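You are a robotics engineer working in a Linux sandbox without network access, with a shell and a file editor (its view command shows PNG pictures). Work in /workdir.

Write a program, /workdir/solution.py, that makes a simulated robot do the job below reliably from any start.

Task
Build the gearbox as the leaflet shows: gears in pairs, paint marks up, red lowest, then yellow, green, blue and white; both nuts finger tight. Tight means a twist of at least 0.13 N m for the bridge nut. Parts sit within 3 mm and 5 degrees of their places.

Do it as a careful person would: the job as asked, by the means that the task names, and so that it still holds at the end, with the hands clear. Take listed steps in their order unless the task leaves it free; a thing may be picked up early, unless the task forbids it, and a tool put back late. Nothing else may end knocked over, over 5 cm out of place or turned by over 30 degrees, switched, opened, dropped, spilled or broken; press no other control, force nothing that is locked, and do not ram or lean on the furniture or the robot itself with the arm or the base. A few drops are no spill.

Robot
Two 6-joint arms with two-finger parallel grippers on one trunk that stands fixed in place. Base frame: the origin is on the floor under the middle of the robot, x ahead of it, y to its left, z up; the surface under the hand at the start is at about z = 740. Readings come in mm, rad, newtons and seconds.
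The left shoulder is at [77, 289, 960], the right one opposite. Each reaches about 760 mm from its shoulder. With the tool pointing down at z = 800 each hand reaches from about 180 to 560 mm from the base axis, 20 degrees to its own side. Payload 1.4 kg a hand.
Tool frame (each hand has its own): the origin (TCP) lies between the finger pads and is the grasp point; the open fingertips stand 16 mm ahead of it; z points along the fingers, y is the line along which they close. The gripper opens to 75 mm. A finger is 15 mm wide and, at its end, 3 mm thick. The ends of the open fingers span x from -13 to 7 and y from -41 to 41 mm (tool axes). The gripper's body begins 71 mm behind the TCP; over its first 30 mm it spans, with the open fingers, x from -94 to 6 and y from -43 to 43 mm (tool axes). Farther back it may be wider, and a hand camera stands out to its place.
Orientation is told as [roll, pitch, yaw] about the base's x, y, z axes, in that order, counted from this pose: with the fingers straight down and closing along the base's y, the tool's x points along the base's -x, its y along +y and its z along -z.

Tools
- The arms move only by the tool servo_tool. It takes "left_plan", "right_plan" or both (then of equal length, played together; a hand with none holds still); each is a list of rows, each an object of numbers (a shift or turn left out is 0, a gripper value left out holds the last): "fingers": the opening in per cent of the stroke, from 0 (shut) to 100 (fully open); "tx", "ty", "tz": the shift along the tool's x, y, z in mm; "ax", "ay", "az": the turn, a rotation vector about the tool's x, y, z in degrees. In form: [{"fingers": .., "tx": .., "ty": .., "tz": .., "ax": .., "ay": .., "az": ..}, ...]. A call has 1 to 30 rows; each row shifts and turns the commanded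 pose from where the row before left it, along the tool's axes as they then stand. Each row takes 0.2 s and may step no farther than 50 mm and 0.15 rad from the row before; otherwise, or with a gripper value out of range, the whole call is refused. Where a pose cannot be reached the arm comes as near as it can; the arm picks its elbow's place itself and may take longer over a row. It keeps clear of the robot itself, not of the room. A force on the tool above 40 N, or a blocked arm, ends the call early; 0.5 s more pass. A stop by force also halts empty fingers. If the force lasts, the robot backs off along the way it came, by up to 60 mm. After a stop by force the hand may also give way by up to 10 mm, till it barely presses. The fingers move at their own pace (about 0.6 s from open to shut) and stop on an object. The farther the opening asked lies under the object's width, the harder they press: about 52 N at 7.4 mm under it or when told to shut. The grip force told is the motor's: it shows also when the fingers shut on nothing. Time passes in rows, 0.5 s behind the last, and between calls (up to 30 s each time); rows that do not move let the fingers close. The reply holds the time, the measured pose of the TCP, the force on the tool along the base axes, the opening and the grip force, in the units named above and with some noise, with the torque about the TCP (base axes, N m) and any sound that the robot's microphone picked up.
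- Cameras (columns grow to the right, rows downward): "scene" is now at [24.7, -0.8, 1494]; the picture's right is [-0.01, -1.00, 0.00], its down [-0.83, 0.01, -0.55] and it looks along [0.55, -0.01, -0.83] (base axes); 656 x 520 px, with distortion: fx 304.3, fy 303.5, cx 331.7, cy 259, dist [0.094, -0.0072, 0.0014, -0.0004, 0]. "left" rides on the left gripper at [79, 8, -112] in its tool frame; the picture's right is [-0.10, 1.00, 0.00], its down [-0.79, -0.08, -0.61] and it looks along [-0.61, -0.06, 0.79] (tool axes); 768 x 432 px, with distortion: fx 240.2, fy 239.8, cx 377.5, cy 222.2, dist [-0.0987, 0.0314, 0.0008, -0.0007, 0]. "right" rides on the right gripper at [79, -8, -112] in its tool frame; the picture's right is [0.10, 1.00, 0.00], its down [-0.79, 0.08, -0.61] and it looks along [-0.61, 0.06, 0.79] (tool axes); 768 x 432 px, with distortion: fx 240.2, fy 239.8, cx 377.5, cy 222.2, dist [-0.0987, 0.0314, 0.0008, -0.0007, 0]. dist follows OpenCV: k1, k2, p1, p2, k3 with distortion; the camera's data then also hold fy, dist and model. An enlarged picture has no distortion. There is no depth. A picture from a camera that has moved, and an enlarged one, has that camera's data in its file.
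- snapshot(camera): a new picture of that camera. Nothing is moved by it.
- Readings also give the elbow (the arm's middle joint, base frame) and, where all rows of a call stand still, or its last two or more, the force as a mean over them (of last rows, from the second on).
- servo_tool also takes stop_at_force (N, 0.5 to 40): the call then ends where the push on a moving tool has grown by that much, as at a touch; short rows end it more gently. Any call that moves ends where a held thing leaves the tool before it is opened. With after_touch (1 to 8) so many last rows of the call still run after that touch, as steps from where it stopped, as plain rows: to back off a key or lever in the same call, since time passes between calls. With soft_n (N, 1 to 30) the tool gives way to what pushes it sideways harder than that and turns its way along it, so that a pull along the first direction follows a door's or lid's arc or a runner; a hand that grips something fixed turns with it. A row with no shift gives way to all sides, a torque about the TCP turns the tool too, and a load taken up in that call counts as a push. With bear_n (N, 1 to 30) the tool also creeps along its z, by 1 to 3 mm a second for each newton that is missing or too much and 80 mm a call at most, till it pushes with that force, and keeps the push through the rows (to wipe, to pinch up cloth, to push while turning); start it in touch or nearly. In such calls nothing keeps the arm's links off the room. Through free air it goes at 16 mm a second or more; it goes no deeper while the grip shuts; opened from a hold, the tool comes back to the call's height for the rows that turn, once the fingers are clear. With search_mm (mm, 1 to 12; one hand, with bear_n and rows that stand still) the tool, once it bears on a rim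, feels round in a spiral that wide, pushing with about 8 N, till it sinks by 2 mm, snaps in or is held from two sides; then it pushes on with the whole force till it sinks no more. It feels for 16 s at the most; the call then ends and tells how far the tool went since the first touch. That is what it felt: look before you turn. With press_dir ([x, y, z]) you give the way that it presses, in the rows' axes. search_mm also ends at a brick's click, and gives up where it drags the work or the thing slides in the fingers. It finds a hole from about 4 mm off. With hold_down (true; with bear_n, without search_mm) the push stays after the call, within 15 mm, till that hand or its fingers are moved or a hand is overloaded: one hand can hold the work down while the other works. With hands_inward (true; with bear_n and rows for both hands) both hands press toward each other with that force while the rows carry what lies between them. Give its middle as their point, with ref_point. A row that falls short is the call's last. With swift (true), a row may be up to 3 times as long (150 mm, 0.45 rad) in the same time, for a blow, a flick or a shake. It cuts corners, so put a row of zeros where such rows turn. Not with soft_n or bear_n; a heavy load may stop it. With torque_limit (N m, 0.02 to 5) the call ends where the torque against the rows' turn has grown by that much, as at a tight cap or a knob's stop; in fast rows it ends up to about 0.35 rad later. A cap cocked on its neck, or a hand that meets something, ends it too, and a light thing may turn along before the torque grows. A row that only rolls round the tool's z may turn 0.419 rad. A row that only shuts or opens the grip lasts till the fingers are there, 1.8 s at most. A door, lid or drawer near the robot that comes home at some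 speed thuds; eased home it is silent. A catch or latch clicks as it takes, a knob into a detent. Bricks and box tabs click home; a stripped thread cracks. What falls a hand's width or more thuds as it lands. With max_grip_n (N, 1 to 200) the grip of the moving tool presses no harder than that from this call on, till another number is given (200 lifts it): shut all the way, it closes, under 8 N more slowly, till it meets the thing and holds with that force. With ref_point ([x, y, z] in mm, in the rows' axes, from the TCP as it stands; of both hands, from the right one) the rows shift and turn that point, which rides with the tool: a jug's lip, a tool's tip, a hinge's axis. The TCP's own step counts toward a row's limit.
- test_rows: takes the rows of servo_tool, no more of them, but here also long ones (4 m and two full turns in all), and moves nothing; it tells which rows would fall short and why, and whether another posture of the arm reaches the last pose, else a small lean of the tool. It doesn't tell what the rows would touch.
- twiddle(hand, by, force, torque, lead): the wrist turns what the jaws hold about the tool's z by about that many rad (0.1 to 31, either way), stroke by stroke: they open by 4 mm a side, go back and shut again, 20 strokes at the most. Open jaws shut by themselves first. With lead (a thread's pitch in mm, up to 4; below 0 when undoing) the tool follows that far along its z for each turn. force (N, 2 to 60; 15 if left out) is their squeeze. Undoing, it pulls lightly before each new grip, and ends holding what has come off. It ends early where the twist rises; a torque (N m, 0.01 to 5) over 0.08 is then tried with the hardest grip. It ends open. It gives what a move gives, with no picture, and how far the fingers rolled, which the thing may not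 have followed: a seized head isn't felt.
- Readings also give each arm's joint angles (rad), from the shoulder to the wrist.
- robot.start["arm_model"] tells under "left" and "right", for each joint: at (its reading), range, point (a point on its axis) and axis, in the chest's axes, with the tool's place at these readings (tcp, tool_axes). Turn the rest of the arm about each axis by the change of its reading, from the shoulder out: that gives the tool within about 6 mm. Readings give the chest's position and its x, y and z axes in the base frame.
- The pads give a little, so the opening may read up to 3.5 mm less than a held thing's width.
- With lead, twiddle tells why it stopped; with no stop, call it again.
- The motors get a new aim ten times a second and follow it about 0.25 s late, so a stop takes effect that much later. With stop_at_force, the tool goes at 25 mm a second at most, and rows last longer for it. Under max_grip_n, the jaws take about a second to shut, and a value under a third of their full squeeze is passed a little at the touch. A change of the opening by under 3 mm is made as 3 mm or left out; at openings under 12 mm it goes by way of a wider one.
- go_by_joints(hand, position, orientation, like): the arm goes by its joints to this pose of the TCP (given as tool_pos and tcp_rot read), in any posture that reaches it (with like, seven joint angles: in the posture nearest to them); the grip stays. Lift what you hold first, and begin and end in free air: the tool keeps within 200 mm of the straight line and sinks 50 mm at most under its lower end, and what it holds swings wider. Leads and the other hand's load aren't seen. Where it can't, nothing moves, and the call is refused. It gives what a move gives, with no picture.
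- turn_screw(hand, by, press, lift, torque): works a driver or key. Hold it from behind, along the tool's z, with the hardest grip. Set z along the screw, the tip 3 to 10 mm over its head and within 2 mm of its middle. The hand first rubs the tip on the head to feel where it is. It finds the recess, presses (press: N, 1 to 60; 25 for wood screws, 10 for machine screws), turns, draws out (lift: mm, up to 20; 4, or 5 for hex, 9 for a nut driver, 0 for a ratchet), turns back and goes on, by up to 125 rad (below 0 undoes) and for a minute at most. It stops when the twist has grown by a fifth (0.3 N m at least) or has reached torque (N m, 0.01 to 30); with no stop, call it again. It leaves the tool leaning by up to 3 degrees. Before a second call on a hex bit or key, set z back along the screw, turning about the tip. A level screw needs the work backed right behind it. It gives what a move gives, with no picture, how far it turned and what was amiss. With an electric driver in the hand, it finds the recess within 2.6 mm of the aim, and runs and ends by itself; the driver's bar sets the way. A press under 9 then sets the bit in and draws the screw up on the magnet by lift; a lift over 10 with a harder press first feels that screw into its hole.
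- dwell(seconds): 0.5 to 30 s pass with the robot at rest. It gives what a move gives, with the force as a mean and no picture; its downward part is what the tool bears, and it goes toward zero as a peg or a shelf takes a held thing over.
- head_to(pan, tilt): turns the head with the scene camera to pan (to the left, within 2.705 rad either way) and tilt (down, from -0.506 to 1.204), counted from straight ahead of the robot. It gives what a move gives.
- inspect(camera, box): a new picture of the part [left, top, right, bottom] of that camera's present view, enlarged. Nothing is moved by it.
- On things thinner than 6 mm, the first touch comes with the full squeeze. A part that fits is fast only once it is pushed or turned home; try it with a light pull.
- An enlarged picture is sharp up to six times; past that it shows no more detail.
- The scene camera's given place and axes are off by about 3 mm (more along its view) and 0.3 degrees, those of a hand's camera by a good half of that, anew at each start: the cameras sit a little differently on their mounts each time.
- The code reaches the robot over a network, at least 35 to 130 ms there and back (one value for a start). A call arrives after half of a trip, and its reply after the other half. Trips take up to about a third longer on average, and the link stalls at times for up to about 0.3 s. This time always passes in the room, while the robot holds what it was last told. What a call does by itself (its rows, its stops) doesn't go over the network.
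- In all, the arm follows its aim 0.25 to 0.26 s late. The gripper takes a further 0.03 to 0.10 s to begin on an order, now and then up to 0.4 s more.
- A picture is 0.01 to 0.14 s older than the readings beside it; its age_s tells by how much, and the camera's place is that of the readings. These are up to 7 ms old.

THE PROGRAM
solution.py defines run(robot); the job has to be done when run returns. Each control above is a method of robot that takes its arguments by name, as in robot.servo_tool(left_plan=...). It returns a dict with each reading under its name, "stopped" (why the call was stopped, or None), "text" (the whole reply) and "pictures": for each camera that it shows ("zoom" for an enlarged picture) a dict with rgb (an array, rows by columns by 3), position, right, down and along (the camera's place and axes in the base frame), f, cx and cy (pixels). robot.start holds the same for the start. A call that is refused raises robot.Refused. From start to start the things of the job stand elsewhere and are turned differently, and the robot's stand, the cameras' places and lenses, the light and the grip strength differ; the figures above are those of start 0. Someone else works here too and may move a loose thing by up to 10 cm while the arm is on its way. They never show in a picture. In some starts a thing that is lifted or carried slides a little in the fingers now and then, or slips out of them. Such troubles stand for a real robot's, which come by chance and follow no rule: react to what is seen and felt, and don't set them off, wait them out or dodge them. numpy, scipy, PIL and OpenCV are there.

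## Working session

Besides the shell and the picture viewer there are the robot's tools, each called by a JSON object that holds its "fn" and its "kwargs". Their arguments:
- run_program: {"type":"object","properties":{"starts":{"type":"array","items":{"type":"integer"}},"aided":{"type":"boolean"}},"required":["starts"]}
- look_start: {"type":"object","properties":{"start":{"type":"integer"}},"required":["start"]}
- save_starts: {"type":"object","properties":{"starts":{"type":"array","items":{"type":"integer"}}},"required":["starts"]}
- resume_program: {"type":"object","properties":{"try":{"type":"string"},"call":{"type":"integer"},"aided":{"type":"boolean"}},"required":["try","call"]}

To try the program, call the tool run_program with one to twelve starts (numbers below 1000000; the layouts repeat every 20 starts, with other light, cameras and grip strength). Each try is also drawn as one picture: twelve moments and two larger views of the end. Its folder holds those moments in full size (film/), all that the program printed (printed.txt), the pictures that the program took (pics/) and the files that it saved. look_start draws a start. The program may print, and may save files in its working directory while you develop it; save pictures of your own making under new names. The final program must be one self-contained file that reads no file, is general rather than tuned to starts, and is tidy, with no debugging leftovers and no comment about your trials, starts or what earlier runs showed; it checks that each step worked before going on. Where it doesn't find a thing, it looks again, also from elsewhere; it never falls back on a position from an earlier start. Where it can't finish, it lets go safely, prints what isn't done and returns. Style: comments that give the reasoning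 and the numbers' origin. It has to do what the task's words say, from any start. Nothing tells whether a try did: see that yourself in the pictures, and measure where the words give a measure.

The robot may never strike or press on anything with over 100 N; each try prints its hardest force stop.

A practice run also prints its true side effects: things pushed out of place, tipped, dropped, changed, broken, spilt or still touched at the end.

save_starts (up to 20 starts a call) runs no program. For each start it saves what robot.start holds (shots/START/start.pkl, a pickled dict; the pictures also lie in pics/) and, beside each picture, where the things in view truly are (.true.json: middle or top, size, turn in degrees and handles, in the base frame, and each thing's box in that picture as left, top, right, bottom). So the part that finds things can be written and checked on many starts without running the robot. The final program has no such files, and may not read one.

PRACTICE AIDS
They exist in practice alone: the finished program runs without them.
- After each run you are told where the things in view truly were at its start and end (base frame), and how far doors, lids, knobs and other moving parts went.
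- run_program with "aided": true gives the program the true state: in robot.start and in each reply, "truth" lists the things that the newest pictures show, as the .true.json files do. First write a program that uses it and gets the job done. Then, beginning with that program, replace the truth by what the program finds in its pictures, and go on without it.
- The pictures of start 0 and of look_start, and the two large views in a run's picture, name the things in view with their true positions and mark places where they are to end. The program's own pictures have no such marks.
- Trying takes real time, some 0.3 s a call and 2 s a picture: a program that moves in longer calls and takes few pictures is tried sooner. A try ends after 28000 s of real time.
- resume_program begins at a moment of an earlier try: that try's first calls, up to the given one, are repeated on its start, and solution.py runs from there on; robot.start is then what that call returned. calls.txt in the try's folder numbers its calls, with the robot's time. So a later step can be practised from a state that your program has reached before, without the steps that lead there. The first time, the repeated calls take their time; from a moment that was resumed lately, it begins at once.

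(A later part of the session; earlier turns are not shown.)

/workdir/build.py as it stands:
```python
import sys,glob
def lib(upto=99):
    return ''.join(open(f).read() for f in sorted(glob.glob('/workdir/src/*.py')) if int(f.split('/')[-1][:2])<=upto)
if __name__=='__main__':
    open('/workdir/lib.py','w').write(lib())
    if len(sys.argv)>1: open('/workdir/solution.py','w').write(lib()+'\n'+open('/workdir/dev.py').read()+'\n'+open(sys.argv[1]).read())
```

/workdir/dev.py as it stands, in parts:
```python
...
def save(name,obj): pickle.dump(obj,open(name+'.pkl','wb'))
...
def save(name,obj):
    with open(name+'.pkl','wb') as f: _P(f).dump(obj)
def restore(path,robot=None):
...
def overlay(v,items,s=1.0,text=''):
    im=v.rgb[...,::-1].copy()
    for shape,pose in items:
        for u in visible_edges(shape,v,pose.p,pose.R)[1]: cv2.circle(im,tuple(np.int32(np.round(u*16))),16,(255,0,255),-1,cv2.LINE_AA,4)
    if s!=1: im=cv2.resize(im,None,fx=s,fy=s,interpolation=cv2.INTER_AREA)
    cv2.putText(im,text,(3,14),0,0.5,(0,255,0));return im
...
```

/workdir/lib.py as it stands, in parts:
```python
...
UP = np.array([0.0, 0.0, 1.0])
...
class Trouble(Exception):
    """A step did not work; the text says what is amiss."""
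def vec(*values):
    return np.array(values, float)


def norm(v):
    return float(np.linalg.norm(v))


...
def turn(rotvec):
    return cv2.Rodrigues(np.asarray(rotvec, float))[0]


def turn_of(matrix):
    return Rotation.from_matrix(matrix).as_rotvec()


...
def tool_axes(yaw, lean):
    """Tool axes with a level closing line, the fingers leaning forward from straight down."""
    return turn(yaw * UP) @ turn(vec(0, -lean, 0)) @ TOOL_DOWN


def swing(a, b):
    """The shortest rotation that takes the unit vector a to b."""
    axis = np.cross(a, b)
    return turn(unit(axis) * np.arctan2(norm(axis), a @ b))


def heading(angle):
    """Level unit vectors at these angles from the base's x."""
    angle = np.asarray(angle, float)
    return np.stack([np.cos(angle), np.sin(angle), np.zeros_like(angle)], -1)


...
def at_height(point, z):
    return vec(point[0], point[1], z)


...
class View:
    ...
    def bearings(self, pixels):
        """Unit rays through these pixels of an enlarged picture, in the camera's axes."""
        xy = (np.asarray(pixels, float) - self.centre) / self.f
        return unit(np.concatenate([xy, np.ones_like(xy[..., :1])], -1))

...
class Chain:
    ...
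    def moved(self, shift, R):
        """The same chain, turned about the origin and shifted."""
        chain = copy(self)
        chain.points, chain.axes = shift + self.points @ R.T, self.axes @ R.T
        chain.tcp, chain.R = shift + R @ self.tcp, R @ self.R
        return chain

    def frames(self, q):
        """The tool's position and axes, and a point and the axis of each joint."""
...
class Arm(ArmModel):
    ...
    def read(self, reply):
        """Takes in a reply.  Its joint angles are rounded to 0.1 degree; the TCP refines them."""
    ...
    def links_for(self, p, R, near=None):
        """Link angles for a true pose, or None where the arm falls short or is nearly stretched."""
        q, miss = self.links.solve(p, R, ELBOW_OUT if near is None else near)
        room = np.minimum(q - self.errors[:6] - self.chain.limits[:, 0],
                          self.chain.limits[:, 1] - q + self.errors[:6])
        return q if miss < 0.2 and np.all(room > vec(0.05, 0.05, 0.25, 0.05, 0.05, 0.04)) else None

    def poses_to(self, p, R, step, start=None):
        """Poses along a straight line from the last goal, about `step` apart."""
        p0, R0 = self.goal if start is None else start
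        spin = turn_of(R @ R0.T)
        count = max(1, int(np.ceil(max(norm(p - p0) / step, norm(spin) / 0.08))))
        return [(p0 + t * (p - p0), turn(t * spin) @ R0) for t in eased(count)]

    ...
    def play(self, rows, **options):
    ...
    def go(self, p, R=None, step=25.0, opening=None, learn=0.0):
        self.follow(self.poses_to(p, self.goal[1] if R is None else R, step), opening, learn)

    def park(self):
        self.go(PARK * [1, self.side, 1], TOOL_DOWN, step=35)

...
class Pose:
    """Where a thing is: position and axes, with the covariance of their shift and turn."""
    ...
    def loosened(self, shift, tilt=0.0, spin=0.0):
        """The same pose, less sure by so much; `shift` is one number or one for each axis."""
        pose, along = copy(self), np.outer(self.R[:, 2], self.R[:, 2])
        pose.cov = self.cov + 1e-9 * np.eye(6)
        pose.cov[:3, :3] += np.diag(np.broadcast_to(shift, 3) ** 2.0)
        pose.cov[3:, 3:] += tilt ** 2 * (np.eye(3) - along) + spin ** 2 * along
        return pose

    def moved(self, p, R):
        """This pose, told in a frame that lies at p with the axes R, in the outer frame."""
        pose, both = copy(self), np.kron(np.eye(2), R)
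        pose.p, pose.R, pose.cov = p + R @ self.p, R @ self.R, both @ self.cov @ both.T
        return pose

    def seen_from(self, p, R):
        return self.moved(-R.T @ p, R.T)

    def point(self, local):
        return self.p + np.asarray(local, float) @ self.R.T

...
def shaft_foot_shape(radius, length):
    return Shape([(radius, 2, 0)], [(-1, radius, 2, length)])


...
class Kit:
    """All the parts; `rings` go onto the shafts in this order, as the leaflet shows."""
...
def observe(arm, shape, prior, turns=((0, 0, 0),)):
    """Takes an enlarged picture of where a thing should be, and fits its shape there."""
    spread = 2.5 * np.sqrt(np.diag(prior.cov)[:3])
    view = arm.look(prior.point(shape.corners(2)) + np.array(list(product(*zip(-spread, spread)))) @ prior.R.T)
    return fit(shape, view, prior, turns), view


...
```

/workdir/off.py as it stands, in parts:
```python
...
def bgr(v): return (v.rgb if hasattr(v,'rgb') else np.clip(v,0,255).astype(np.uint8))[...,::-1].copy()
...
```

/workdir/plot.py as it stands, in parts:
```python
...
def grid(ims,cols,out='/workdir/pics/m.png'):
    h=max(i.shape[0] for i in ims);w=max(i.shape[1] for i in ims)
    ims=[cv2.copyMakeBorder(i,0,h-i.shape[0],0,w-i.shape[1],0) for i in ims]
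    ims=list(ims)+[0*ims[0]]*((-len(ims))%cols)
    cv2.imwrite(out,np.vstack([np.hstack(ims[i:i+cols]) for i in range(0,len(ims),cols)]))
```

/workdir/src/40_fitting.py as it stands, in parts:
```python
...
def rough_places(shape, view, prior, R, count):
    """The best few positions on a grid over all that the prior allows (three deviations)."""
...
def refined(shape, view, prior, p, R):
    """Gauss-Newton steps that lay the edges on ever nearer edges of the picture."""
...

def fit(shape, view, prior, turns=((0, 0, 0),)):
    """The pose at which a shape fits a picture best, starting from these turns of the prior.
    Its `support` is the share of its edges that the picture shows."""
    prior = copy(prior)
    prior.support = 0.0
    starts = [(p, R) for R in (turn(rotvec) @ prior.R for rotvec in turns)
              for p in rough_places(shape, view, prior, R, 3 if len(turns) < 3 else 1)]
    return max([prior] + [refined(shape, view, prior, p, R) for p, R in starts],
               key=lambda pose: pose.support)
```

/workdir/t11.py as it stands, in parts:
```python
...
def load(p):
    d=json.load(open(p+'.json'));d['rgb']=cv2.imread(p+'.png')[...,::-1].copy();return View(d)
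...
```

```bash
cd /workdir; cat src/45_parts.py src/50_survey.py dev.py e6.py e7.py off.py
```

```text
# ------------------------------------------------------------------------------------------------
# The kit's parts.  Their sizes were measured in the hand cameras' pictures.
# ------------------------------------------------------------------------------------------------
MAT = 752.0                  # the mat's top; the frame is levelled so that it lies there
THIN, THICK = 8.5, 11.0      # the shafts' radii
SHAFT_LENGTH = 155.0
BEARING_TOP, SHOULDER, STUD_TOP = MAT + 31, MAT + 147, MAT + 174
# The base and the bridge have their origin on the thick shaft's axis and y toward the thin one's.
SHAFT_AT, STUD_AT = {THIN: 62.0, THICK: 0.0}, {THIN: 125.0, THICK: -75.0}
BRIDGE_MIDDLE, BRIDGE_SIZE = vec(0, 25, 0), vec(44, 232, 12)
NUT_FLATS, NUT_HEIGHT, PITCH = 17.0, 13.0, 1.5


def prism(corners, height):
    """The top and upright edges of a prism over these corners, given counter-clockwise."""
    corners = np.array(corners, float)
    following = np.roll(corners, -1, 0)
    sides = unit(np.cross(following - corners, UP))
    return ([(a, b, UP, side) for a, b, side in zip(corners, following, sides)]
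            + [(a, a - height * UP, m, n) for a, m, n in zip(corners, sides, np.roll(sides, 1, 0))])


def gear_shape(bore, pitch_radius):
    return Shape([(bore + 1.5, 0, 1), (bore + 6.0, 0, -1)],
                 [(bore + 0.5, bore + 6.5, -7, 0), (bore + 0.5, pitch_radius + 2, -19, -7)], silhouettes=False)


def ring_shape(bore, radius, height):
    return Shape([(bore + 1.0, 0, 1), (radius - 0.4, 0, -1), (radius, 0.4 - height, 0)],
                 [(bore + 0.6, radius, -height, 0)])


def shaft_top_shape(radius, length):
    return Shape([(radius - 2, 0, -1), (radius, -2, 0)], [(-1, radius, -length, -2)])


def shaft_foot_shape(radius, length):
    return Shape([(radius, 2, 0)], [(-1, radius, 2, length)])


def bearing_shape(bore):
    return Shape([(bore + 4.05, 0, 1), (bore + 8.95, 0, -1)])


STUD_SHAPE = Shape([(4, 0, -1), (5, -1.8, 0), (8.7, -27, 0)], [(-1, 5, -27, -1.5), (-1, 9, -50, -27.5)])
NUT_SHAPE = Shape([(5.25, 0, 1), (11, -12.7, 0)], [(5, 8.4, -11, 0), (5, 11, -13, -11)],
                  prism(NUT_FLATS / np.sqrt(3) * heading(np.arange(6) * np.pi / 3), 10.5),
                  silhouettes=False, period=np.pi / 3)
BRIDGE_SHAPE = Shape([(radius, 0, 0, y) for bore, y in SHAFT_AT.items() for radius in (bore + 0.7, bore + 5.6)]
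                     + [(5.8, 0, 0, y) for y in STUD_AT.values()],
                     lines=prism(BRIDGE_MIDDLE + BRIDGE_SIZE / 2 * [[1, 1, 0], [-1, 1, 0], [-1, -1, 0], [1, -1, 0]], 12),
                     period=2 * np.pi)

# Top faces as the cameras show them: a colour, and the range of its brightest channel.
TINTS = {"red": ((200, 70, 68), 60, 255), "yellow": ((205, 180, 55), 70, 255),
         "green": ((55, 150, 85), 50, 255), "blue": ((65, 108, 200), 60, 255),
         "white": ((210, 210, 210), 125, 255), "black": ((40, 40, 44), 0, 95),
         "brass": ((170, 135, 55), 40, 255), "steel": ((150, 150, 155), 40, 255)}


class Part:
    """A part of the kit.  `height` is that of its top face when it stands on the mat, `width` what
    the fingers take it by, and `mark` the radius of a circle on which its tint shows."""

    def __init__(self, name, shape, height, width, tint, mark, bore=0.0, mass=0.0, teeth=0):
        self.name, self.shape, self.height, self.width, self.tint = name, shape, height, width, tint
        self.mark = mark * heading(np.arange(12) * np.pi / 6)
        self.bore, self.mass, self.teeth = bore, mass, teeth
        self.pose = None


def steel(radius, bore, height):
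    """The mass (kg) of a steel ring."""
    return 7.85e-6 * np.pi * (radius ** 2 - bore ** 2) * height


def shaft(name, radius):
    return Part(name, shaft_top_shape(radius, 120), SHAFT_LENGTH, 2 * radius, "steel", 3, radius,
                steel(radius, 0, SHAFT_LENGTH))


def ring(name, bore, radius, height, tint):
    return Part(name, ring_shape(bore, radius, height), height, 2 * radius, tint, bore + 3, bore,
                steel(radius, bore, height))


def gear(colour, bore, teeth):
    """The gears are of module 2, so the number of teeth is also the pitch radius."""
    return Part(f"{colour} {'bright' if bore == THIN else 'dark'} gear", gear_shape(bore, teeth), 19,
                2 * bore + 13, colour, bore + 3.7, bore, steel(teeth - 1, bore, 13), teeth)


class Kit:
    """All the parts; `rings` go onto the shafts in this order, as the leaflet shows."""

    def __init__(self):
        self.shafts = [shaft("thin shaft", THIN), shaft("thick shaft", THICK)]
        self.gears = [gear(colour, bore, teeth)
                      for colour, small in (("red", 18), ("yellow", 22), ("green", 26), ("blue", 30), ("white", 34))
                      for bore, teeth in ((THIN, small), (THICK, 62 - small))]
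        self.rings = [ring("small collar", THIN, 16.5, 8, "brass"), ring("large collar", THICK, 19, 8, "brass"),
                      *self.gears,
                      ring("small sleeve", THIN, 14, 12, "black"), ring("large sleeve", THICK, 16.5, 12, "black")]
        self.bridge = Part("bridge", BRIDGE_SHAPE, 12, 44, "brass", THICK + 3.2, mass=0.3)
        self.nuts = [Part(name, NUT_SHAPE, NUT_HEIGHT, NUT_FLATS, "brass", 7, mass=0.02)
                     for name in ("first nut", "second nut")]
        self.bearings = [Part(name, bearing_shape(bore), BEARING_TOP - MAT, 0, "black", bore + 6.5, bore)
                         for name, bore in (("small bearing", THIN), ("large bearing", THICK))]


# ------------------------------------------------------------------------------------------------
# Finding the parts on the mat with the scene camera.
# ------------------------------------------------------------------------------------------------
def tint_likeness(colours, tint):
    """0 to 1: by hue and saturation, which the light changes little, and a wide range of shade."""
    colour, darkest, brightest = TINTS[tint]
    chroma = lambda c: (c + 10) / np.sum(c + 10, -1, keepdims=True)
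    shade = colours.max(-1)
    astray = np.maximum(darkest - shade, 0) + np.maximum(shade - brightest, 0)
    unlike = np.sum((chroma(colours) - chroma(vec(*colour))) ** 2, -1)
    return np.exp(-0.5 * (unlike / 0.11 ** 2 + (astray / 20) ** 2))


def toothed(view, pose, teeth):
    """0 to 1: how much of the flicker along a gear's pitch circle has the rhythm of its teeth."""
    angles = np.arange(360) * np.pi / 180
    grey = view.colours(pose.point(teeth * heading(angles) - 7 * UP)).mean(1)
    power = np.abs(np.fft.rfft(grey)) ** 2
    return power[teeth - 1:teeth + 2].sum() / (power[12:60].sum() + 1e4)


def likeness(part, view, pose):
    """0 to 1: how surely the thing that was fitted at this pose is that part."""
    value = pose.support * np.median(tint_likeness(view.colours(pose.point(part.mark)), part.tint))
    return value * min(1, 0.1 + 2 * toothed(view, pose, part.teeth)) if part.teeth else value


def search(part, tiles):
    """The poses at which pictures show a part on the mat, the likeliest first.  A tile is a picture
    and an area (x0, x1, y0, y1).  The tint picks the places at which the edges are tried."""
    step, rough, found = 1.5, [], []
    for view, area in tiles:
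        x, y = np.mgrid[area[0]:area[1]:step, area[2]:area[3]:step]
        places = np.dstack([x, y, np.full_like(x, MAT + part.height)])
        middle, pixels = places.mean((0, 1)), view.project(places[:, :, None] + part.mark[::3])
        likely = (tint_likeness(view.sample(pixels), part.tint).mean(-1) > 0.4) & view.inside(pixels).all(-1)
        score = np.full(x.shape, -1.0)
        score[likely] = edge_scores(part.shape.round_part(), view, middle, np.eye(3),
                                    places[likely] - middle, step * view.scale(middle))
        rough += [(score.flat[i], view, places.reshape(-1, 3)[i]) for i in peaks(score, 5)]
    for _, view, p in sorted(rough, key=lambda r: -r[0])[:10]:
        turns = [turn(spin * UP) for spin in np.arange(0, part.shape.period or 0.01, 0.05)]
        R = max(turns, key=lambda R: edge_scores(part.shape, view, p, R, np.zeros(3), step * view.scale(p)))
        pose = fit(part.shape, view, Pose(p, R, (1.5, 1.5, 0.3), 0.005, 0.1))
        found.append((likeness(part, view, pose), pose))
    return [pose for value, pose in sorted(found, key=lambda f: -f[0]) if value > 0.3]


def scene_tiles(robot, pan=0.0, tilt=1.0):
    """Enlarged pictures of all of the table that the hands reach, with the area of each."""
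    robot.head_to(pan=pan, tilt=tilt)
    lens, tiles = View(robot.snapshot(camera="scene")["pictures"]["scene"]), []
    for xs, ys in product(((280, 470), (470, 660)), ((-450, -150), (-150, 150), (150, 450))):
        corners = list(product(xs + vec(-25, 25), ys + vec(-25, 25), (MAT, MAT + SHAFT_LENGTH + 10)))
        reply = robot.inspect(camera="scene", box=box_round(lens, corners))
        tiles.append((View(reply["pictures"]["zoom"]), xs + ys))
    return tiles


def observe(arm, shape, prior, turns=((0, 0, 0),)):
    """Takes an enlarged picture of where a thing should be, and fits its shape there."""
    spread = 2.5 * np.sqrt(np.diag(prior.cov)[:3])
    view = arm.look(prior.point(shape.corners(2)) + np.array(list(product(*zip(-spread, spread)))) @ prior.R.T)
    return fit(shape, view, prior, turns), view


def level_frame(arms, shots, gears):
    """Turns and shifts the arms' common frame, which the bundle adjustment leaves up to some degrees
    off, so that the gears lie where the survey has them: on a level mat."""
    def move(shift, R):
        for arm in arms:
            arm.links = arm.links.moved(shift, R)
            arm.moved_to(arm.posture.q)
            arm.goal = shift + R @ arm.goal[0], R @ arm.goal[1]

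    # The TCP's readings are right to some millimetres, which is good enough to find the gears by.
    move(*rigid_fit([arm.tool_pose(posture)[0] for arm, posture, _ in shots],
                    [arm.chain.pose(posture.q)[0] for arm, posture, _ in shots]))
    seen = {}
    for arm in arms:
        for x, y, yaw, lean in ((490, 230, -0.9, 0.3), (440, 150, 0.5, 0.2)):
            arm.go(vec(x, arm.side * y, 975), tool_axes(arm.side * yaw, lean))
            for gear in gears:
                prior = seen.get(gear, Pose(gear.pose.p, shift=(7, 7, 4))).loosened(0.5, 0.01)
                if arm.side * prior.p[1] > 0 and arm.sees(prior.p):
                    pose, view = observe(arm, gear.shape, prior)
                    print(gear.name, '%.2f' % likeness(gear, view, pose), pose.p - gear.pose.p, np.degrees(turn_of(pose.R)))  # DEV
                    if likeness(gear, view, pose) > 0.3:
                        seen[gear] = pose
        arm.park()
    if len(seen) < 5:
        raise Trouble("the hand cameras show too few gears to level the frame by")
    shift, R = rigid_fit([pose.p for pose in seen.values()], [gear.pose.p for gear in seen])
    move(shift, R)
    for gear, pose in seen.items():
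        gear.pose = Pose(shift + R @ pose.p)
    print(np.degrees(turn_of(R)), np.array([g.pose.p[2] for g in seen]))  # DEV
import pickle, time, os
def save(name,obj): pickle.dump(obj,open(name+'.pkl','wb'))
np.set_printoptions(precision=2,suppress=True,linewidth=170)
def dump_arms(arms):
    return {a.name:{k:v for k,v in a.__dict__.items() if k not in('robot',)} for a in arms}
def load_arms(robot,d):
    out=[]
    for h in ('left','right'):
        a=Arm.__new__(Arm);a.__dict__.update(d[h]);a.robot=robot;a.read(robot.start) if h+'_tool_pos' in robot.start else None;out.append(a)
    return out
import io
class _P(pickle.Pickler):
    def persistent_id(s,o):
        if type(o).__name__=='Robot' or type(o).__name__=='Spy': return 'robot'
    def reducer_override(s,o):
        if isinstance(o,type) or not (type(o).__name__ in globals() and globals()[type(o).__name__] is type(o)) or type(o).__module__.split('.')[0] in('numpy','scipy'): return NotImplemented
        d=dict(o.__dict__)
        if type(o).__name__=='View': d.pop('image')
        return (dict,(),None,None,iter([('__cls__',type(o).__name__),('d',d)]))
def save(name,obj):
    with open(name+'.pkl','wb') as f: _P(f).dump(obj)
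def restore(path,robot=None):
    u=pickle.Unpickler(open(path,'rb'));u.persistent_load=lambda i:robot;memo={}
    def conv(o):
        if id(o) in memo: return memo[id(o)]
        if isinstance(o,dict) and '__cls__' in o:
            c=globals()[o['__cls__']];n=c.__new__(c);memo[id(o)]=n
            n.__dict__.update({k:conv(v) for k,v in o['d'].items()})
            if o['__cls__']=='View': n.image=n.rgb.astype(np.float32)
            return n
        if isinstance(o,dict): return {k:conv(v) for k,v in o.items()}
        if isinstance(o,(list,tuple)): return type(o)(conv(v) for v in o)
        return o
    o=u.load();return conv(o)
def cube(c,r): return np.array(c)+r*np.array([[i,j,k] for i in(-1,1) for j in(-1,1) for k in(-1,1)])
def overlay(v,items,s=1.0,text=''):
    im=v.rgb[...,::-1].copy()
    for shape,pose in items:
        for u in visible_edges(shape,v,pose.p,pose.R)[1]: cv2.circle(im,tuple(np.int32(np.round(u*16))),16,(255,0,255),-1,cv2.LINE_AA,4)
    if s!=1: im=cv2.resize(im,None,fx=s,fy=s,interpolation=cv2.INTER_AREA)
    cv2.putText(im,text,(3,14),0,0.5,(0,255,0));return im
def rim_misses(shape,v,pose):
    out=[]
    for rim in shape.rims:
        one=Shape([rim],shape.tubes,silhouettes=False);P,u,n,f=visible_edges(one,v,pose.p,pose.R)
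        if len(P)<8: out.append(np.nan);continue
        m,c=nearest_edges(v,u,n,f,max(.4*v.scale(pose.p),1.3))
        ctr=pose.point([0,sum(rim[3:]),rim[1]]);k=np.sum((v.project(P+0.01*unit(P-ctr))-u)*n,1)/0.01
        w=c*k*k;out.append(np.sum(c*k*m)/w.sum())
    return np.array(out)
def scene_tiles(robot):
    lens=View(robot.head_to(pan=0.0,tilt=1.0)['pictures'].get('scene') or robot.snapshot(camera='scene')['pictures']['scene'])
    tiles=[]
    for x0,x1 in ((280,470),(470,660)):
        for y0,y1 in ((-450,-150),(-150,150),(150,450)):
            pts=np.array(list(product((x0-25,x1+25),(y0-25,y1+25),(MAT,MAT+(160 if x0>400 else 40)))))
            tiles.append((View(robot.inspect(camera='scene',box=box_round(lens,pts))['pictures']['zoom']),(x0,x1,y0,y1)))
    return tiles
def run(robot):
    arms=[Arm(robot,h) for h in ('left','right')];L,Rr=arms
    park=lambda a: a.go(vec(270,a.side*450,1000),TOOL_DOWN,step=35)
    for a in arms: a.jump(vec(270,a.side*450,1000),TOOL_DOWN)
    tiles=scene_tiles(robot)
    shots=[]
    for a in arms: shots+=tour(a,lambda p:True);park(a)
    m=match_corners([x[2] for x in shots])
    e=adjust_bundle(shots,*m);print(len(m[0]),'%.2f'%e)
    for k,a in enumerate(arms):
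        x=a.errors;print(np.degrees(x[:6]))
        a.moved_to(a.posture.q);a.goal=(a.p,a.R)
    robot.dwell(seconds=0.5)
    save('cal',(arms,shots,tiles,adjust_bundle.dev))
def run(robot):
    arms,shots,tiles,dev=restore('/workdir/runs/012_start1/cal.pkl',robot);L,Rr=arms;k=Kit()
    for a in arms: a.links=a.chain
    for part in k.shafts+k.rings+[k.bridge]+k.bearings: part.pose=search(part,tiles)[0]
    level_frame(arms,shots,k.gears)
    save('state',(arms,[(p.name,p.pose) for p in k.shafts+k.rings+[k.bridge]+k.bearings]))
    robot.dwell(seconds=0.6)
    V={}
    Rr.go(vec(330,-230,1120),tool_axes(1.57,1.25),step=30)
    L.go(vec(330,80,1000),tool_axes(0,0),step=30,opening=36)
    V['side']=Rr.look(cube(L.p+[0,0,90],100)),(L.p,L.R)
    L.go(L.goal[0],tool_axes(-1.57,0))
    V['front']=Rr.look(cube(L.p+[0,0,90],100)),(L.p,L.R)
    L.go(L.goal[0]+[0,30,0],tool_axes(1.57,0))
    V['back']=Rr.look(cube(L.p+[0,0,90],100)),(L.p,L.R)
    V['tips']=L.look(cube(L.p,25)),(L.p,L.R,L.gap)
    save('views',V)
exec(open('/workdir/lib.py').read()+open('/workdir/dev.py').read())
import glob,json,sys
from plot import *
def bgr(v): return (v.rgb if hasattr(v,'rgb') else np.clip(v,0,255).astype(np.uint8))[...,::-1].copy()
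def last(name): return sorted(glob.glob('/workdir/runs/*/'+name))[-1]
TRUE={t['name']:t for t in json.load(open('/workdir/shots/0/pics/000_scene.true.json'))['things']}
def draw(im,v,P,col=(255,0,255),closed=False,s=1):
    uv=(v.project(P)+0.5)*s-0.5
    cv2.polylines(im,[np.int32(np.round(uv.reshape(-1,2)*16))],closed,col,1,cv2.LINE_AA,4)
def circ(c,r,n=60): return np.array(c,float)+r*heading(np.linspace(0,2*np.pi,n))
```

View /workdir/start0/pics/000_scene.png

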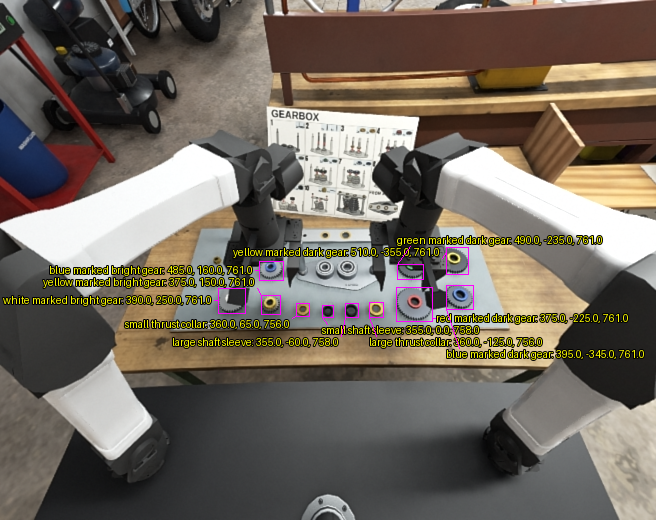

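```bash
cd /workdir; tail -5 runs/013_start1/calls.txt | cut -c1-200; grep -n dwell runs/013_start1/calls.txt; ls runs/013_start1 runs/013_start1/film; cat plot.py; python -c "
import json
for t in json.load(open('/workdir/shots/0/pics/000_scene.true.json'))['things']: print({k:v for k,v in t.items() if k!='box'})
"
```

```text
97 136.4 s inspect
98 143.1 s servo_tool
99 145.7 s servo_tool
100 145.8 s inspect
101 145.9 s inspect
69:69 83.0 s dwell
92:92 125.5 s dwell
runs/013_start1:
calls.txt
film
film.png
pics
printed.txt
solution.py
state.pkl
views.pkl

runs/013_start1/film:
00_0s.png
01_12s.png
02_18s.png
03_32s.png
04_45s.png
05_51s.png
06_65s.png
07_83s.png
08_110s.png
09_124s.png
10_131s.png
11_146s.png
import numpy as np, cv2
COL=[(200,0,0),(0,0,220),(0,150,0),(0,140,220),(160,0,160),(90,90,90)]
def panel(series,w=300,h=240,title='',line=False):
    im=np.full((h,w,3),255,np.uint8)
    X=np.concatenate([s[0] for s in series]);Y=np.concatenate([s[1] for s in series])
    x0,x1,y0,y1=X.min(),X.max()+1e-9,Y.min(),Y.max()+1e-9
    f=lambda x,y:(int(10+(x-x0)/(x1-x0)*(w-20)),int(h-20-(y-y0)/(y1-y0)*(h-50)))
    if x0<0<x1: cv2.line(im,f(0,y0),f(0,y1),(200,200,200))
    if y0<0<y1: cv2.line(im,f(x0,0),f(x1,0),(200,200,200))
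    for s,c in zip(series,COL*4):
        p=[f(x,y) for x,y in zip(*s)]
        for a in p: cv2.circle(im,a,2,c,-1)
        if line: cv2.polylines(im,[np.array(p)],False,c)
    cv2.putText(im,'%s y %.3g..%.3g'%(title,y0,y1),(4,14),0,0.45,(0,0,0));cv2.putText(im,'x %.3g..%.3g'%(x0,x1),(4,h-4),0,0.45,(0,0,0))
    cv2.rectangle(im,(0,0),(w-1,h-1),(0,0,0))
    return im
def grid(ims,cols,out='/workdir/pics/m.png'):
    h=max(i.shape[0] for i in ims);w=max(i.shape[1] for i in ims)
    ims=[cv2.copyMakeBorder(i,0,h-i.shape[0],0,w-i.shape[1],0) for i in ims]
    ims=list(ims)+[0*ims[0]]*((-len(ims))%cols)
    cv2.imwrite(out,np.vstack([np.hstack(ims[i:i+cols]) for i in range(0,len(ims),cols)]))
{'name': 'thin gear shaft', 'centre': [590.0, 225.0, 829.0], 'size': [17.0, 17.0, 155.0], 'yaw': -90.0, 'tilt': 0, 'foot_top_z': [752.0, 907.0]}
{'name': 'small thrust collar', 'centre': [360.0, 65.0, 756.0], 'size': [33.0, 33.0, 8.0], 'yaw': -90.0, 'tilt': 0, 'foot_top_z': [752.0, 760.0]}
{'name': 'red marked bright gear', 'centre': [495.0, 240.0, 761.0], 'size': [34.0, 34.0, 19.0], 'yaw': -90.0, 'tilt': 0, 'foot_top_z': [752.0, 771.0]}
{'name': 'yellow marked bright gear', 'centre': [375.0, 150.0, 761.0], 'size': [42.0, 42.0, 19.0], 'yaw': -90.0, 'tilt': 0, 'foot_top_z': [752.0, 771.0]}
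{'name': 'green marked bright gear', 'centre': [585.0, 150.0, 761.0], 'size': [50.0, 50.0, 19.0], 'yaw': -90.0, 'tilt': 0, 'foot_top_z': [752.0, 771.0]}
{'name': 'blue marked bright gear', 'centre': [485.0, 160.0, 761.0], 'size': [58.0, 58.0, 19.0], 'yaw': -90.0, 'tilt': 0, 'foot_top_z': [752.0, 771.0]}
{'name': 'white marked bright gear', 'centre': [390.0, 250.0, 761.0], 'size': [66.0, 66.0, 19.0], 'yaw': -90.0, 'tilt': 0, 'foot_top_z': [752.0, 771.0]}
{'name': 'small shaft sleeve', 'centre': [355.0, 0.0, 758.0], 'size': [28.0, 28.0, 12.0], 'yaw': -90.0, 'tilt': 0, 'foot_top_z': [752.0, 764.0]}
{'name': 'thick gear shaft', 'centre': [590.0, -295.0, 829.0], 'size': [22.0, 22.0, 155.0], 'yaw': -90.0, 'tilt': 0, 'foot_top_z': [752.0, 907.0]}
{'name': 'large thrust collar', 'centre': [360.0, -125.0, 756.0], 'size': [38.0, 38.0, 8.0], 'yaw': -90.0, 'tilt': 0, 'foot_top_z': [752.0, 760.0]}
{'name': 'red marked dark gear', 'centre': [375.0, -225.0, 761.0], 'size': [86.0, 86.0, 19.0], 'yaw': -90.0, 'tilt': 0, 'foot_top_z': [752.0, 771.0]}
{'name': 'yellow marked dark gear', 'centre': [510.0, -355.0, 761.0], 'size': [78.0, 78.0, 19.0], 'yaw': -90.0, 'tilt': 0, 'foot_top_z': [752.0, 771.0]}
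{'name': 'green marked dark gear', 'centre': [490.0, -235.0, 761.0], 'size': [70.0, 70.0, 19.0], 'yaw': -90.0, 'tilt': 0, 'foot_top_z': [752.0, 771.0]}
{'name': 'blue marked dark gear', 'centre': [395.0, -345.0, 761.0], 'size': [62.0, 62.0, 19.0], 'yaw': -90.0, 'tilt': 0, 'foot_top_z': [752.0, 771.0]}
{'name': 'white marked dark gear', 'centre': [587.0, -210.0, 761.0], 'size': [54.0, 54.0, 19.0], 'yaw': -90.0, 'tilt': 0, 'foot_top_z': [752.0, 771.0]}
{'name': 'large shaft sleeve', 'centre': [355.0, -60.0, 758.0], 'size': [33.0, 33.0, 12.0], 'yaw': -90.0, 'tilt': 0, 'foot_top_z': [752.0, 764.0]}
```

```bash
cd /workdir; ls runs/012_start1/pics | head -30; cat > t24.py <<'E'
exec(open('off.py').read())
arms,shots,tiles,dev=restore('runs/012_start1/cal.pkl')
ims=[cv2.resize(bgr(v),None,fx=0.75,fy=0.75,interpolation=cv2.INTER_AREA) for v,a in tiles]
print([i.shape for i in ims])
grid([ims[5],ims[4],ims[3],ims[2],ims[1],ims[0]],3)
E
python t24.py
```

```text
000_left.json
000_left.png
000_right.json
000_right.png
000_scene.json
000_scene.png
004_scene.json
004_scene.png
005_zoom.json
005_zoom.png
006_zoom.json
006_zoom.png
007_zoom.json
007_zoom.png
008_zoom.json
008_zoom.png
009_zoom.json
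009_zoom.png
010_zoom.json
010_zoom.png
012_zoom.json
012_zoom.png
014_zoom.json
014_zoom.png
017_zoom.json
017_zoom.png
019_zoom.json
019_zoom.png
021_zoom.json
021_zoom.png
[(391, 492, 3), (391, 492, 3), (391, 492, 3), (391, 492, 3), (391, 492, 3), (391, 492, 3)]
```

View /workdir/pics/m.png

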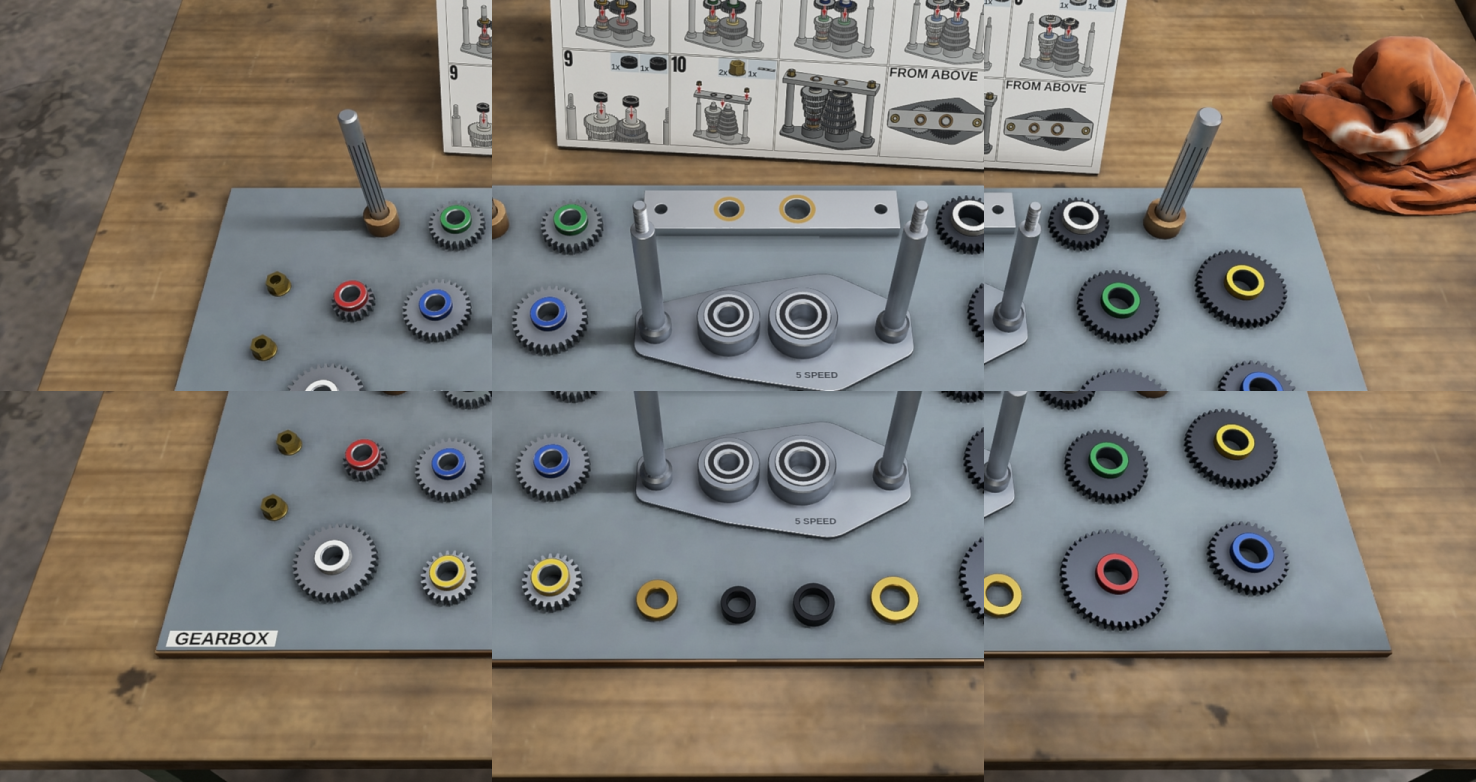

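```bash
cd /workdir; python - <<'E'
import re
s=open('src/40_fitting.py').read()
old=s[s.index('def fit(shape'):]
new='''def fit(shape, view, prior, turns=((0, 0, 0),)):
    """The pose at which a shape fits a picture best, starting from these turns of the prior.
    Its `support` is the share of its edges that the picture shows."""
    # Distance is told by apparent size, which blur and chamfers falsify by some tenths of a per
    # cent; the fit takes that as extra freedom, and what it used of it is taken out afterwards.
    ray, loose = np.r_[prior.p - view.pos, 0, 0, 0], copy(prior)
    loose.cov, loose.support = prior.cov + np.outer(ray, ray) * 0.004 ** 2, 0.0
    starts = [(p, R) for R in (turn(rotvec) @ prior.R for rotvec in turns)
              for p in rough_places(shape, view, loose, R, 3 if len(turns) < 3 else 1)]
    pose = max([loose] + [refined(shape, view, loose, p, R) for p, R in starts],
               key=lambda pose: pose.support)
    gain = prior.cov @ np.linalg.inv(loose.cov)
    step = gain @ np.r_[pose.p - prior.p, turn_of(pose.R @ prior.R.T)]
    pose.p, pose.R = prior.p + step[:3], turn(step[3:]) @ prior.R
    pose.cov = prior.cov - gain @ prior.cov + gain @ pose.cov @ gain.T
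    return pose
'''
open('src/40_fitting.py','w').write(s.replace(old,new))
E
cat > t25.py <<'E'
exec(open('off.py').read())
arms,P=restore('runs/013_start1/state.pkl')
for n,p in P: print(n,p.p,np.degrees(turn_of(p.R)))
a=arms[0]
q=a.links_for(vec(475,7,900),tool_axes(-0.6,0.4))
p,R,pts,ax=a.links.frames(q)
print((pts-p)@R); print(ax@R); print(pts)
print(a.chain.limits)
import time
t=time.time();a.links_for(vec(475,7,900),tool_axes(-0.6,0.4));print(time.time()-t)
t=time.time();a.links_for(vec(675,7,1000),tool_axes(-0.6,0.0));print(time.time()-t)
E
python build.py; python t25.py
```

```text
thin shaft [601.45 232.07 906.97] [ 0. -0.  0.]
thick shaft [ 600.25 -297.02  906.99] [ 0.12 -0.07 -0.  ]
small collar [365.42  68.37 760.  ] [-0.   -0.01 -0.  ]
large collar [ 365.37 -123.74  760.  ] [-0.01 -0.01  0.  ]
red bright gear [502.88 242.14 770.92] [0. 0. 0.]
red dark gear [ 382.81 -222.02  771.6 ] [0. 0. 0.]
yellow bright gear [383.54 152.29 771.74] [0. 0. 0.]
yellow dark gear [ 518.03 -352.98  770.04] [0. 0. 0.]
green bright gear [592.25 152.39 771.05] [0. 0. 0.]
green dark gear [ 497.1  -230.45  770.59] [0. 0. 0.]
blue bright gear [492.9  162.13 771.23] [0. 0. 0.]
blue dark gear [ 402.7  -342.46  771.04] [0. 0. 0.]
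white bright gear [398.61 252.92 770.05] [0. 0. 0.]
white dark gear [ 593.22 -206.58  771.78] [0. 0. 0.]
small sleeve [360.69   2.67 764.  ] [ 0.  0. -0.]
large sleeve [360.74 -58.1  764.  ] [ 0. -0.  0.]
bridge [609.54 -51.2  764.01] [ 0.   -0.01 -0.11]
small bearing [482.01  10.88 783.01] [ 0.   -0.02  0.  ]
large bearing [481.99 -51.86 783.01] [-0.   -0.03 -0.  ]
[[ 461.36    5.78 -219.17]
 [ 427.01    5.6  -249.03]
 [ 183.09    3.62 -350.03]
 [ -43.95    0.44 -240.26]
 [ -83.51   -0.52 -166.3 ]
 [ -43.97   -0.03 -130.96]]
[[ 0.39 -0.    0.92]
 [-0.01  1.    0.01]
 [-0.01  1.    0.01]
 [-0.01  1.    0.01]
 [-1.   -0.01  0.  ]
 [-0.   -0.   -1.  ]]
[[  57.1   299.9   922.21]
 [  73.52  288.46  963.09]
 [ 225.36  182.17 1151.1 ]
 [ 431.44   37.33 1138.41]
 [ 484.74   -0.29 1085.69]
 [ 466.32   12.9  1037.74]]
[[-2.58  3.02]
 [-1.54  2.06]
 [ 0.03  3.05]
 [-1.54  1.54]
 [ 0.03  3.11]
 [-2.06  2.06]]
0.0013263225555419922
0.015630722045898438
```

```bash
cd /workdir; cat > src/55_room.py <<'E'


# ------------------------------------------------------------------------------------------------
# Keeping clear.  What stands on the mat is a list of upright cylinders (x, y, radius, top), and
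# what moves is a cloud of spheres (x, y, z, radius).
# ------------------------------------------------------------------------------------------------
def spheres_along(a, b, radius, pitch=7.0):
    a, b = np.asarray(a, float), np.asarray(b, float)
    return np.linspace(np.r_[a, radius], np.r_[b, radius], int(norm(b - a) / pitch) + 2)


@lru_cache(maxsize=64)
def hand_spheres(gap, side):
    """The hand in the tool's axes, measured in the other hand's pictures: the fingers, which widen
    and thicken toward the body, the body's face, its motor, and the camera on its bar."""
    cloud = []
    for back, sign in product(np.linspace(0, 78, 13), (-1, 1)):
        far, thick = np.interp(back, (0, 42, 58, 66), (-5, -43, -70, -100)), 3 + back / 3
        for y in (gap / 2, gap / 2 + thick):
            cloud.append(spheres_along((7, sign * y, 16 - back), (far, sign * y, 16 - back), 0))
    cloud += [spheres_along((5, y, -67), (-92, y, -67), 5) for y in np.linspace(-38, 38, 11)]
    cloud += [spheres_along((-44, 0, -95), (-44, 0, -190), 32, 15),
              spheres_along((0, 8 * side, -123), (88, 8 * side, -123), 8),
              spheres_along((86, 8 * side, -120), (90, 8 * side, -124), 19)]
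    return np.vstack(cloud)


def placed(spheres, p, R):
    return np.c_[p + spheres[:, :3] @ R.T, spheres[:, 3]]


def distance(spheres, cylinders):
    """The least distance between a cloud and the cylinders; below 0 where they overlap."""
    aside = np.linalg.norm(spheres[:, None, :2] - cylinders[:, :2], axis=2) - cylinders[:, 2]
    above = spheres[:, 2:3] - cylinders[:, 3]
    apart = np.hypot(np.maximum(aside, 0), np.maximum(above, 0)) + np.minimum(np.maximum(aside, above), 0)
    return float(np.min(apart - spheres[:, 3:]))


def clearance(arm, poses, gap, cylinders, cargo=np.zeros((0, 4))):
    """How near hand, forearm and cargo come to the cylinders in these poses; -inf out of reach."""
    least, links, hand = np.inf, None, np.vstack([hand_spheres(round(gap), arm.side), cargo])
    for p, R in poses:
        links = arm.links_for(p, R, links)
        if links is None:
            return -np.inf
        elbow, wrist = arm.links.frames(links)[2][2:4]
        motors = spheres_along(p + R @ vec(-44, 0, -166), wrist, 50, 25)
        cloud = np.vstack([placed(hand, p, R), motors, spheres_along(elbow, wrist, 45, 30)])
        least = min(least, distance(cloud, cylinders))
    return least


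def route(arm, p, R, gap, cylinders, cargo):
    """Poses that lead to p, R with room to spare: straight if that will do, else over what is in
    the way, or round it on the robot's side, where the arm reaches highest."""
    (p0, R0), best = arm.goal, (0.0, None)
    wanted = 0.7 * min(25, *(clearance(arm, [end], gap, cylinders, cargo) for end in ((p0, R0), (p, R))))
    for rise, inward in sorted(product((-1, 0, 15, 30, 50, 80, 120, 170), (0, 60, 130)), key=sum):
        z, half = max(p0[2], p[2]) + rise, turn(turn_of(R @ R0.T) / 2) @ R0
        corners = [(at_height(p0, z), R0), (at_height((p0 + p) / 2 - vec(inward, 0, 0), z), half),
                   (at_height(p, z), R), (p, R)]
        corners = [(p0, R0)] + corners[3 * (rise < 0):]
        legs = [(a, b) for a, b in zip(corners, corners[1:]) if norm(a[0] - b[0]) + norm(a[1] - b[1]) > 1e-3]
        room = clearance(arm, [pose for a, b in legs for pose in arm.poses_to(*b, 10, a)], gap, cylinders, cargo)
        if room > best[0]:
            best = room, [pose for a, b in legs for pose in arm.poses_to(*b, 30, a)] or [(p, R)]
        if room >= wanted > 0:
            break
    if best[1] is None:
        raise Trouble(f"the {arm.name} hand finds no free way")
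    return best[1]
E
cat > e8.py <<'E'
LOG=[]
def obs(arm,shape,prior,name,turns=((0,0,0),),held=None):
    pose,view=observe(arm,shape,prior,turns)
    LOG.append(overlay(view,[(shape,pose)],0.5,'%s %.2f'%(name,pose.support)))
    print(name,'%.2f'%pose.support,pose.p,'d',pose.p-prior.p,np.degrees(turn_of(pose.R))[:2],'sd',np.sqrt(np.diag(pose.cov))[:3])
    return pose
def st(a,t=''): print(t,'err',a.p-a.goal[0],'rot',np.degrees(turn_of(a.R@a.goal[1].T)),'F',a.force,'gap',a.gap)
def settle(a,p,R=None,step=10,opening=None):
    a.go(p,R,step=step,opening=opening,learn=0.3)
def run(robot):
    arms,P=restore('/workdir/runs/013_start1/state.pkl',robot);L,Rr=arms;P=dict(P);k=Kit()
    try:
      for a,sh,b,yaw,lean in ((L,k.shafts[0],k.bearings[0],-0.3,0.42),(Rr,k.shafts[1],k.bearings[1],0.15,0.42)):
        top=Pose(P[sh.name].p,shift=(5,5,2),tilt=0.02);R=tool_axes(yaw,lean)
        a.go(top.p+vec(-60,0,45),R,opening=50)
        top=obs(a,sh.shape,top,'top')
        a.go(top.p+vec(-25,0,15),R,step=12,learn=0.3);st(a)
        top=obs(a,sh.shape,top.loosened(0.4),'top')
        g=top.p-14*top.axis-R@vec(0,0,3)
        a.go(g,R,step=8,learn=0.3);st(a,'at')
        a.play([dict(fingers=0.0)]);st(a,'shut')
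        a.posture.load=sh.mass
        foot=Pose(top.point((0,0,-155)),top.R).seen_from(a.p,a.R).loosened(2,0.02)
        a.go(g+50*UP,step=10,learn=0.3);st(a,'up')
        fs=shaft_foot_shape(sh.bore,100)
        foot=obs(a,fs,foot.moved(a.p,a.R),'foot').seen_from(a.p,a.R)
        print(foot.p,foot.axis)
        seat=Pose(P[b.name].p,shift=(4,4,1.5),tilt=0.01)
        def tool_for(x,yaw):
            R=tool_axes(yaw,lean);R=swing(R@foot.axis,UP)@R
            return x-R@foot.p,R
        yaw=-0.45*a.side
        a.go(*tool_for(seat.p+vec(-40,a.side*40,35),yaw),step=20)
        a.go(*tool_for(seat.p+vec(0,0,35),yaw),step=12,learn=0.3);st(a,'over')
        seat=obs(a,b.shape,seat,'seat')
        foot=obs(a,fs,foot.loosened(1,0.01).moved(a.p,a.R),'foot').seen_from(a.p,a.R)
        a.go(*tool_for(seat.p+vec(0,0,5),yaw),step=6,learn=0.3);st(a,'near')
        f=obs(a,fs,foot.loosened(.5,0.005).moved(a.p,a.R),'foot');foot=f.seen_from(a.p,a.R)
        print('off',f.p-seat.p)
        for z in (2,-2,-6,-10,-14,-18,-22,-26):
            a.go(*tool_for(seat.p+vec(0,0,z),yaw),step=2);st(a,z)
            if a.p[2]-a.goal[0][2]>4: break
        obs(a,fs,foot.loosened(.5,0.005).moved(a.p,a.R),'foot')
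        a.play([dict(fingers=60.0)]);a.posture.load=0
        top=Pose(seat.p+vec(0,0,133),shift=(3,3,4),tilt=0.02)
        a.go(a.goal[0]+vec(0,0,45)-30*heading(yaw),step=10)
        top=obs(a,sh.shape,top,'top');print('rel',top.p-seat.p)
        P[sh.name]=top;P[b.name]=seat
        a.park()
      save('state',(arms,list(P.items())))
      robot.dwell(seconds=0.6)
    finally:
      save('log',LOG)
E
python build.py e8.py
```

```text
(no output)
```

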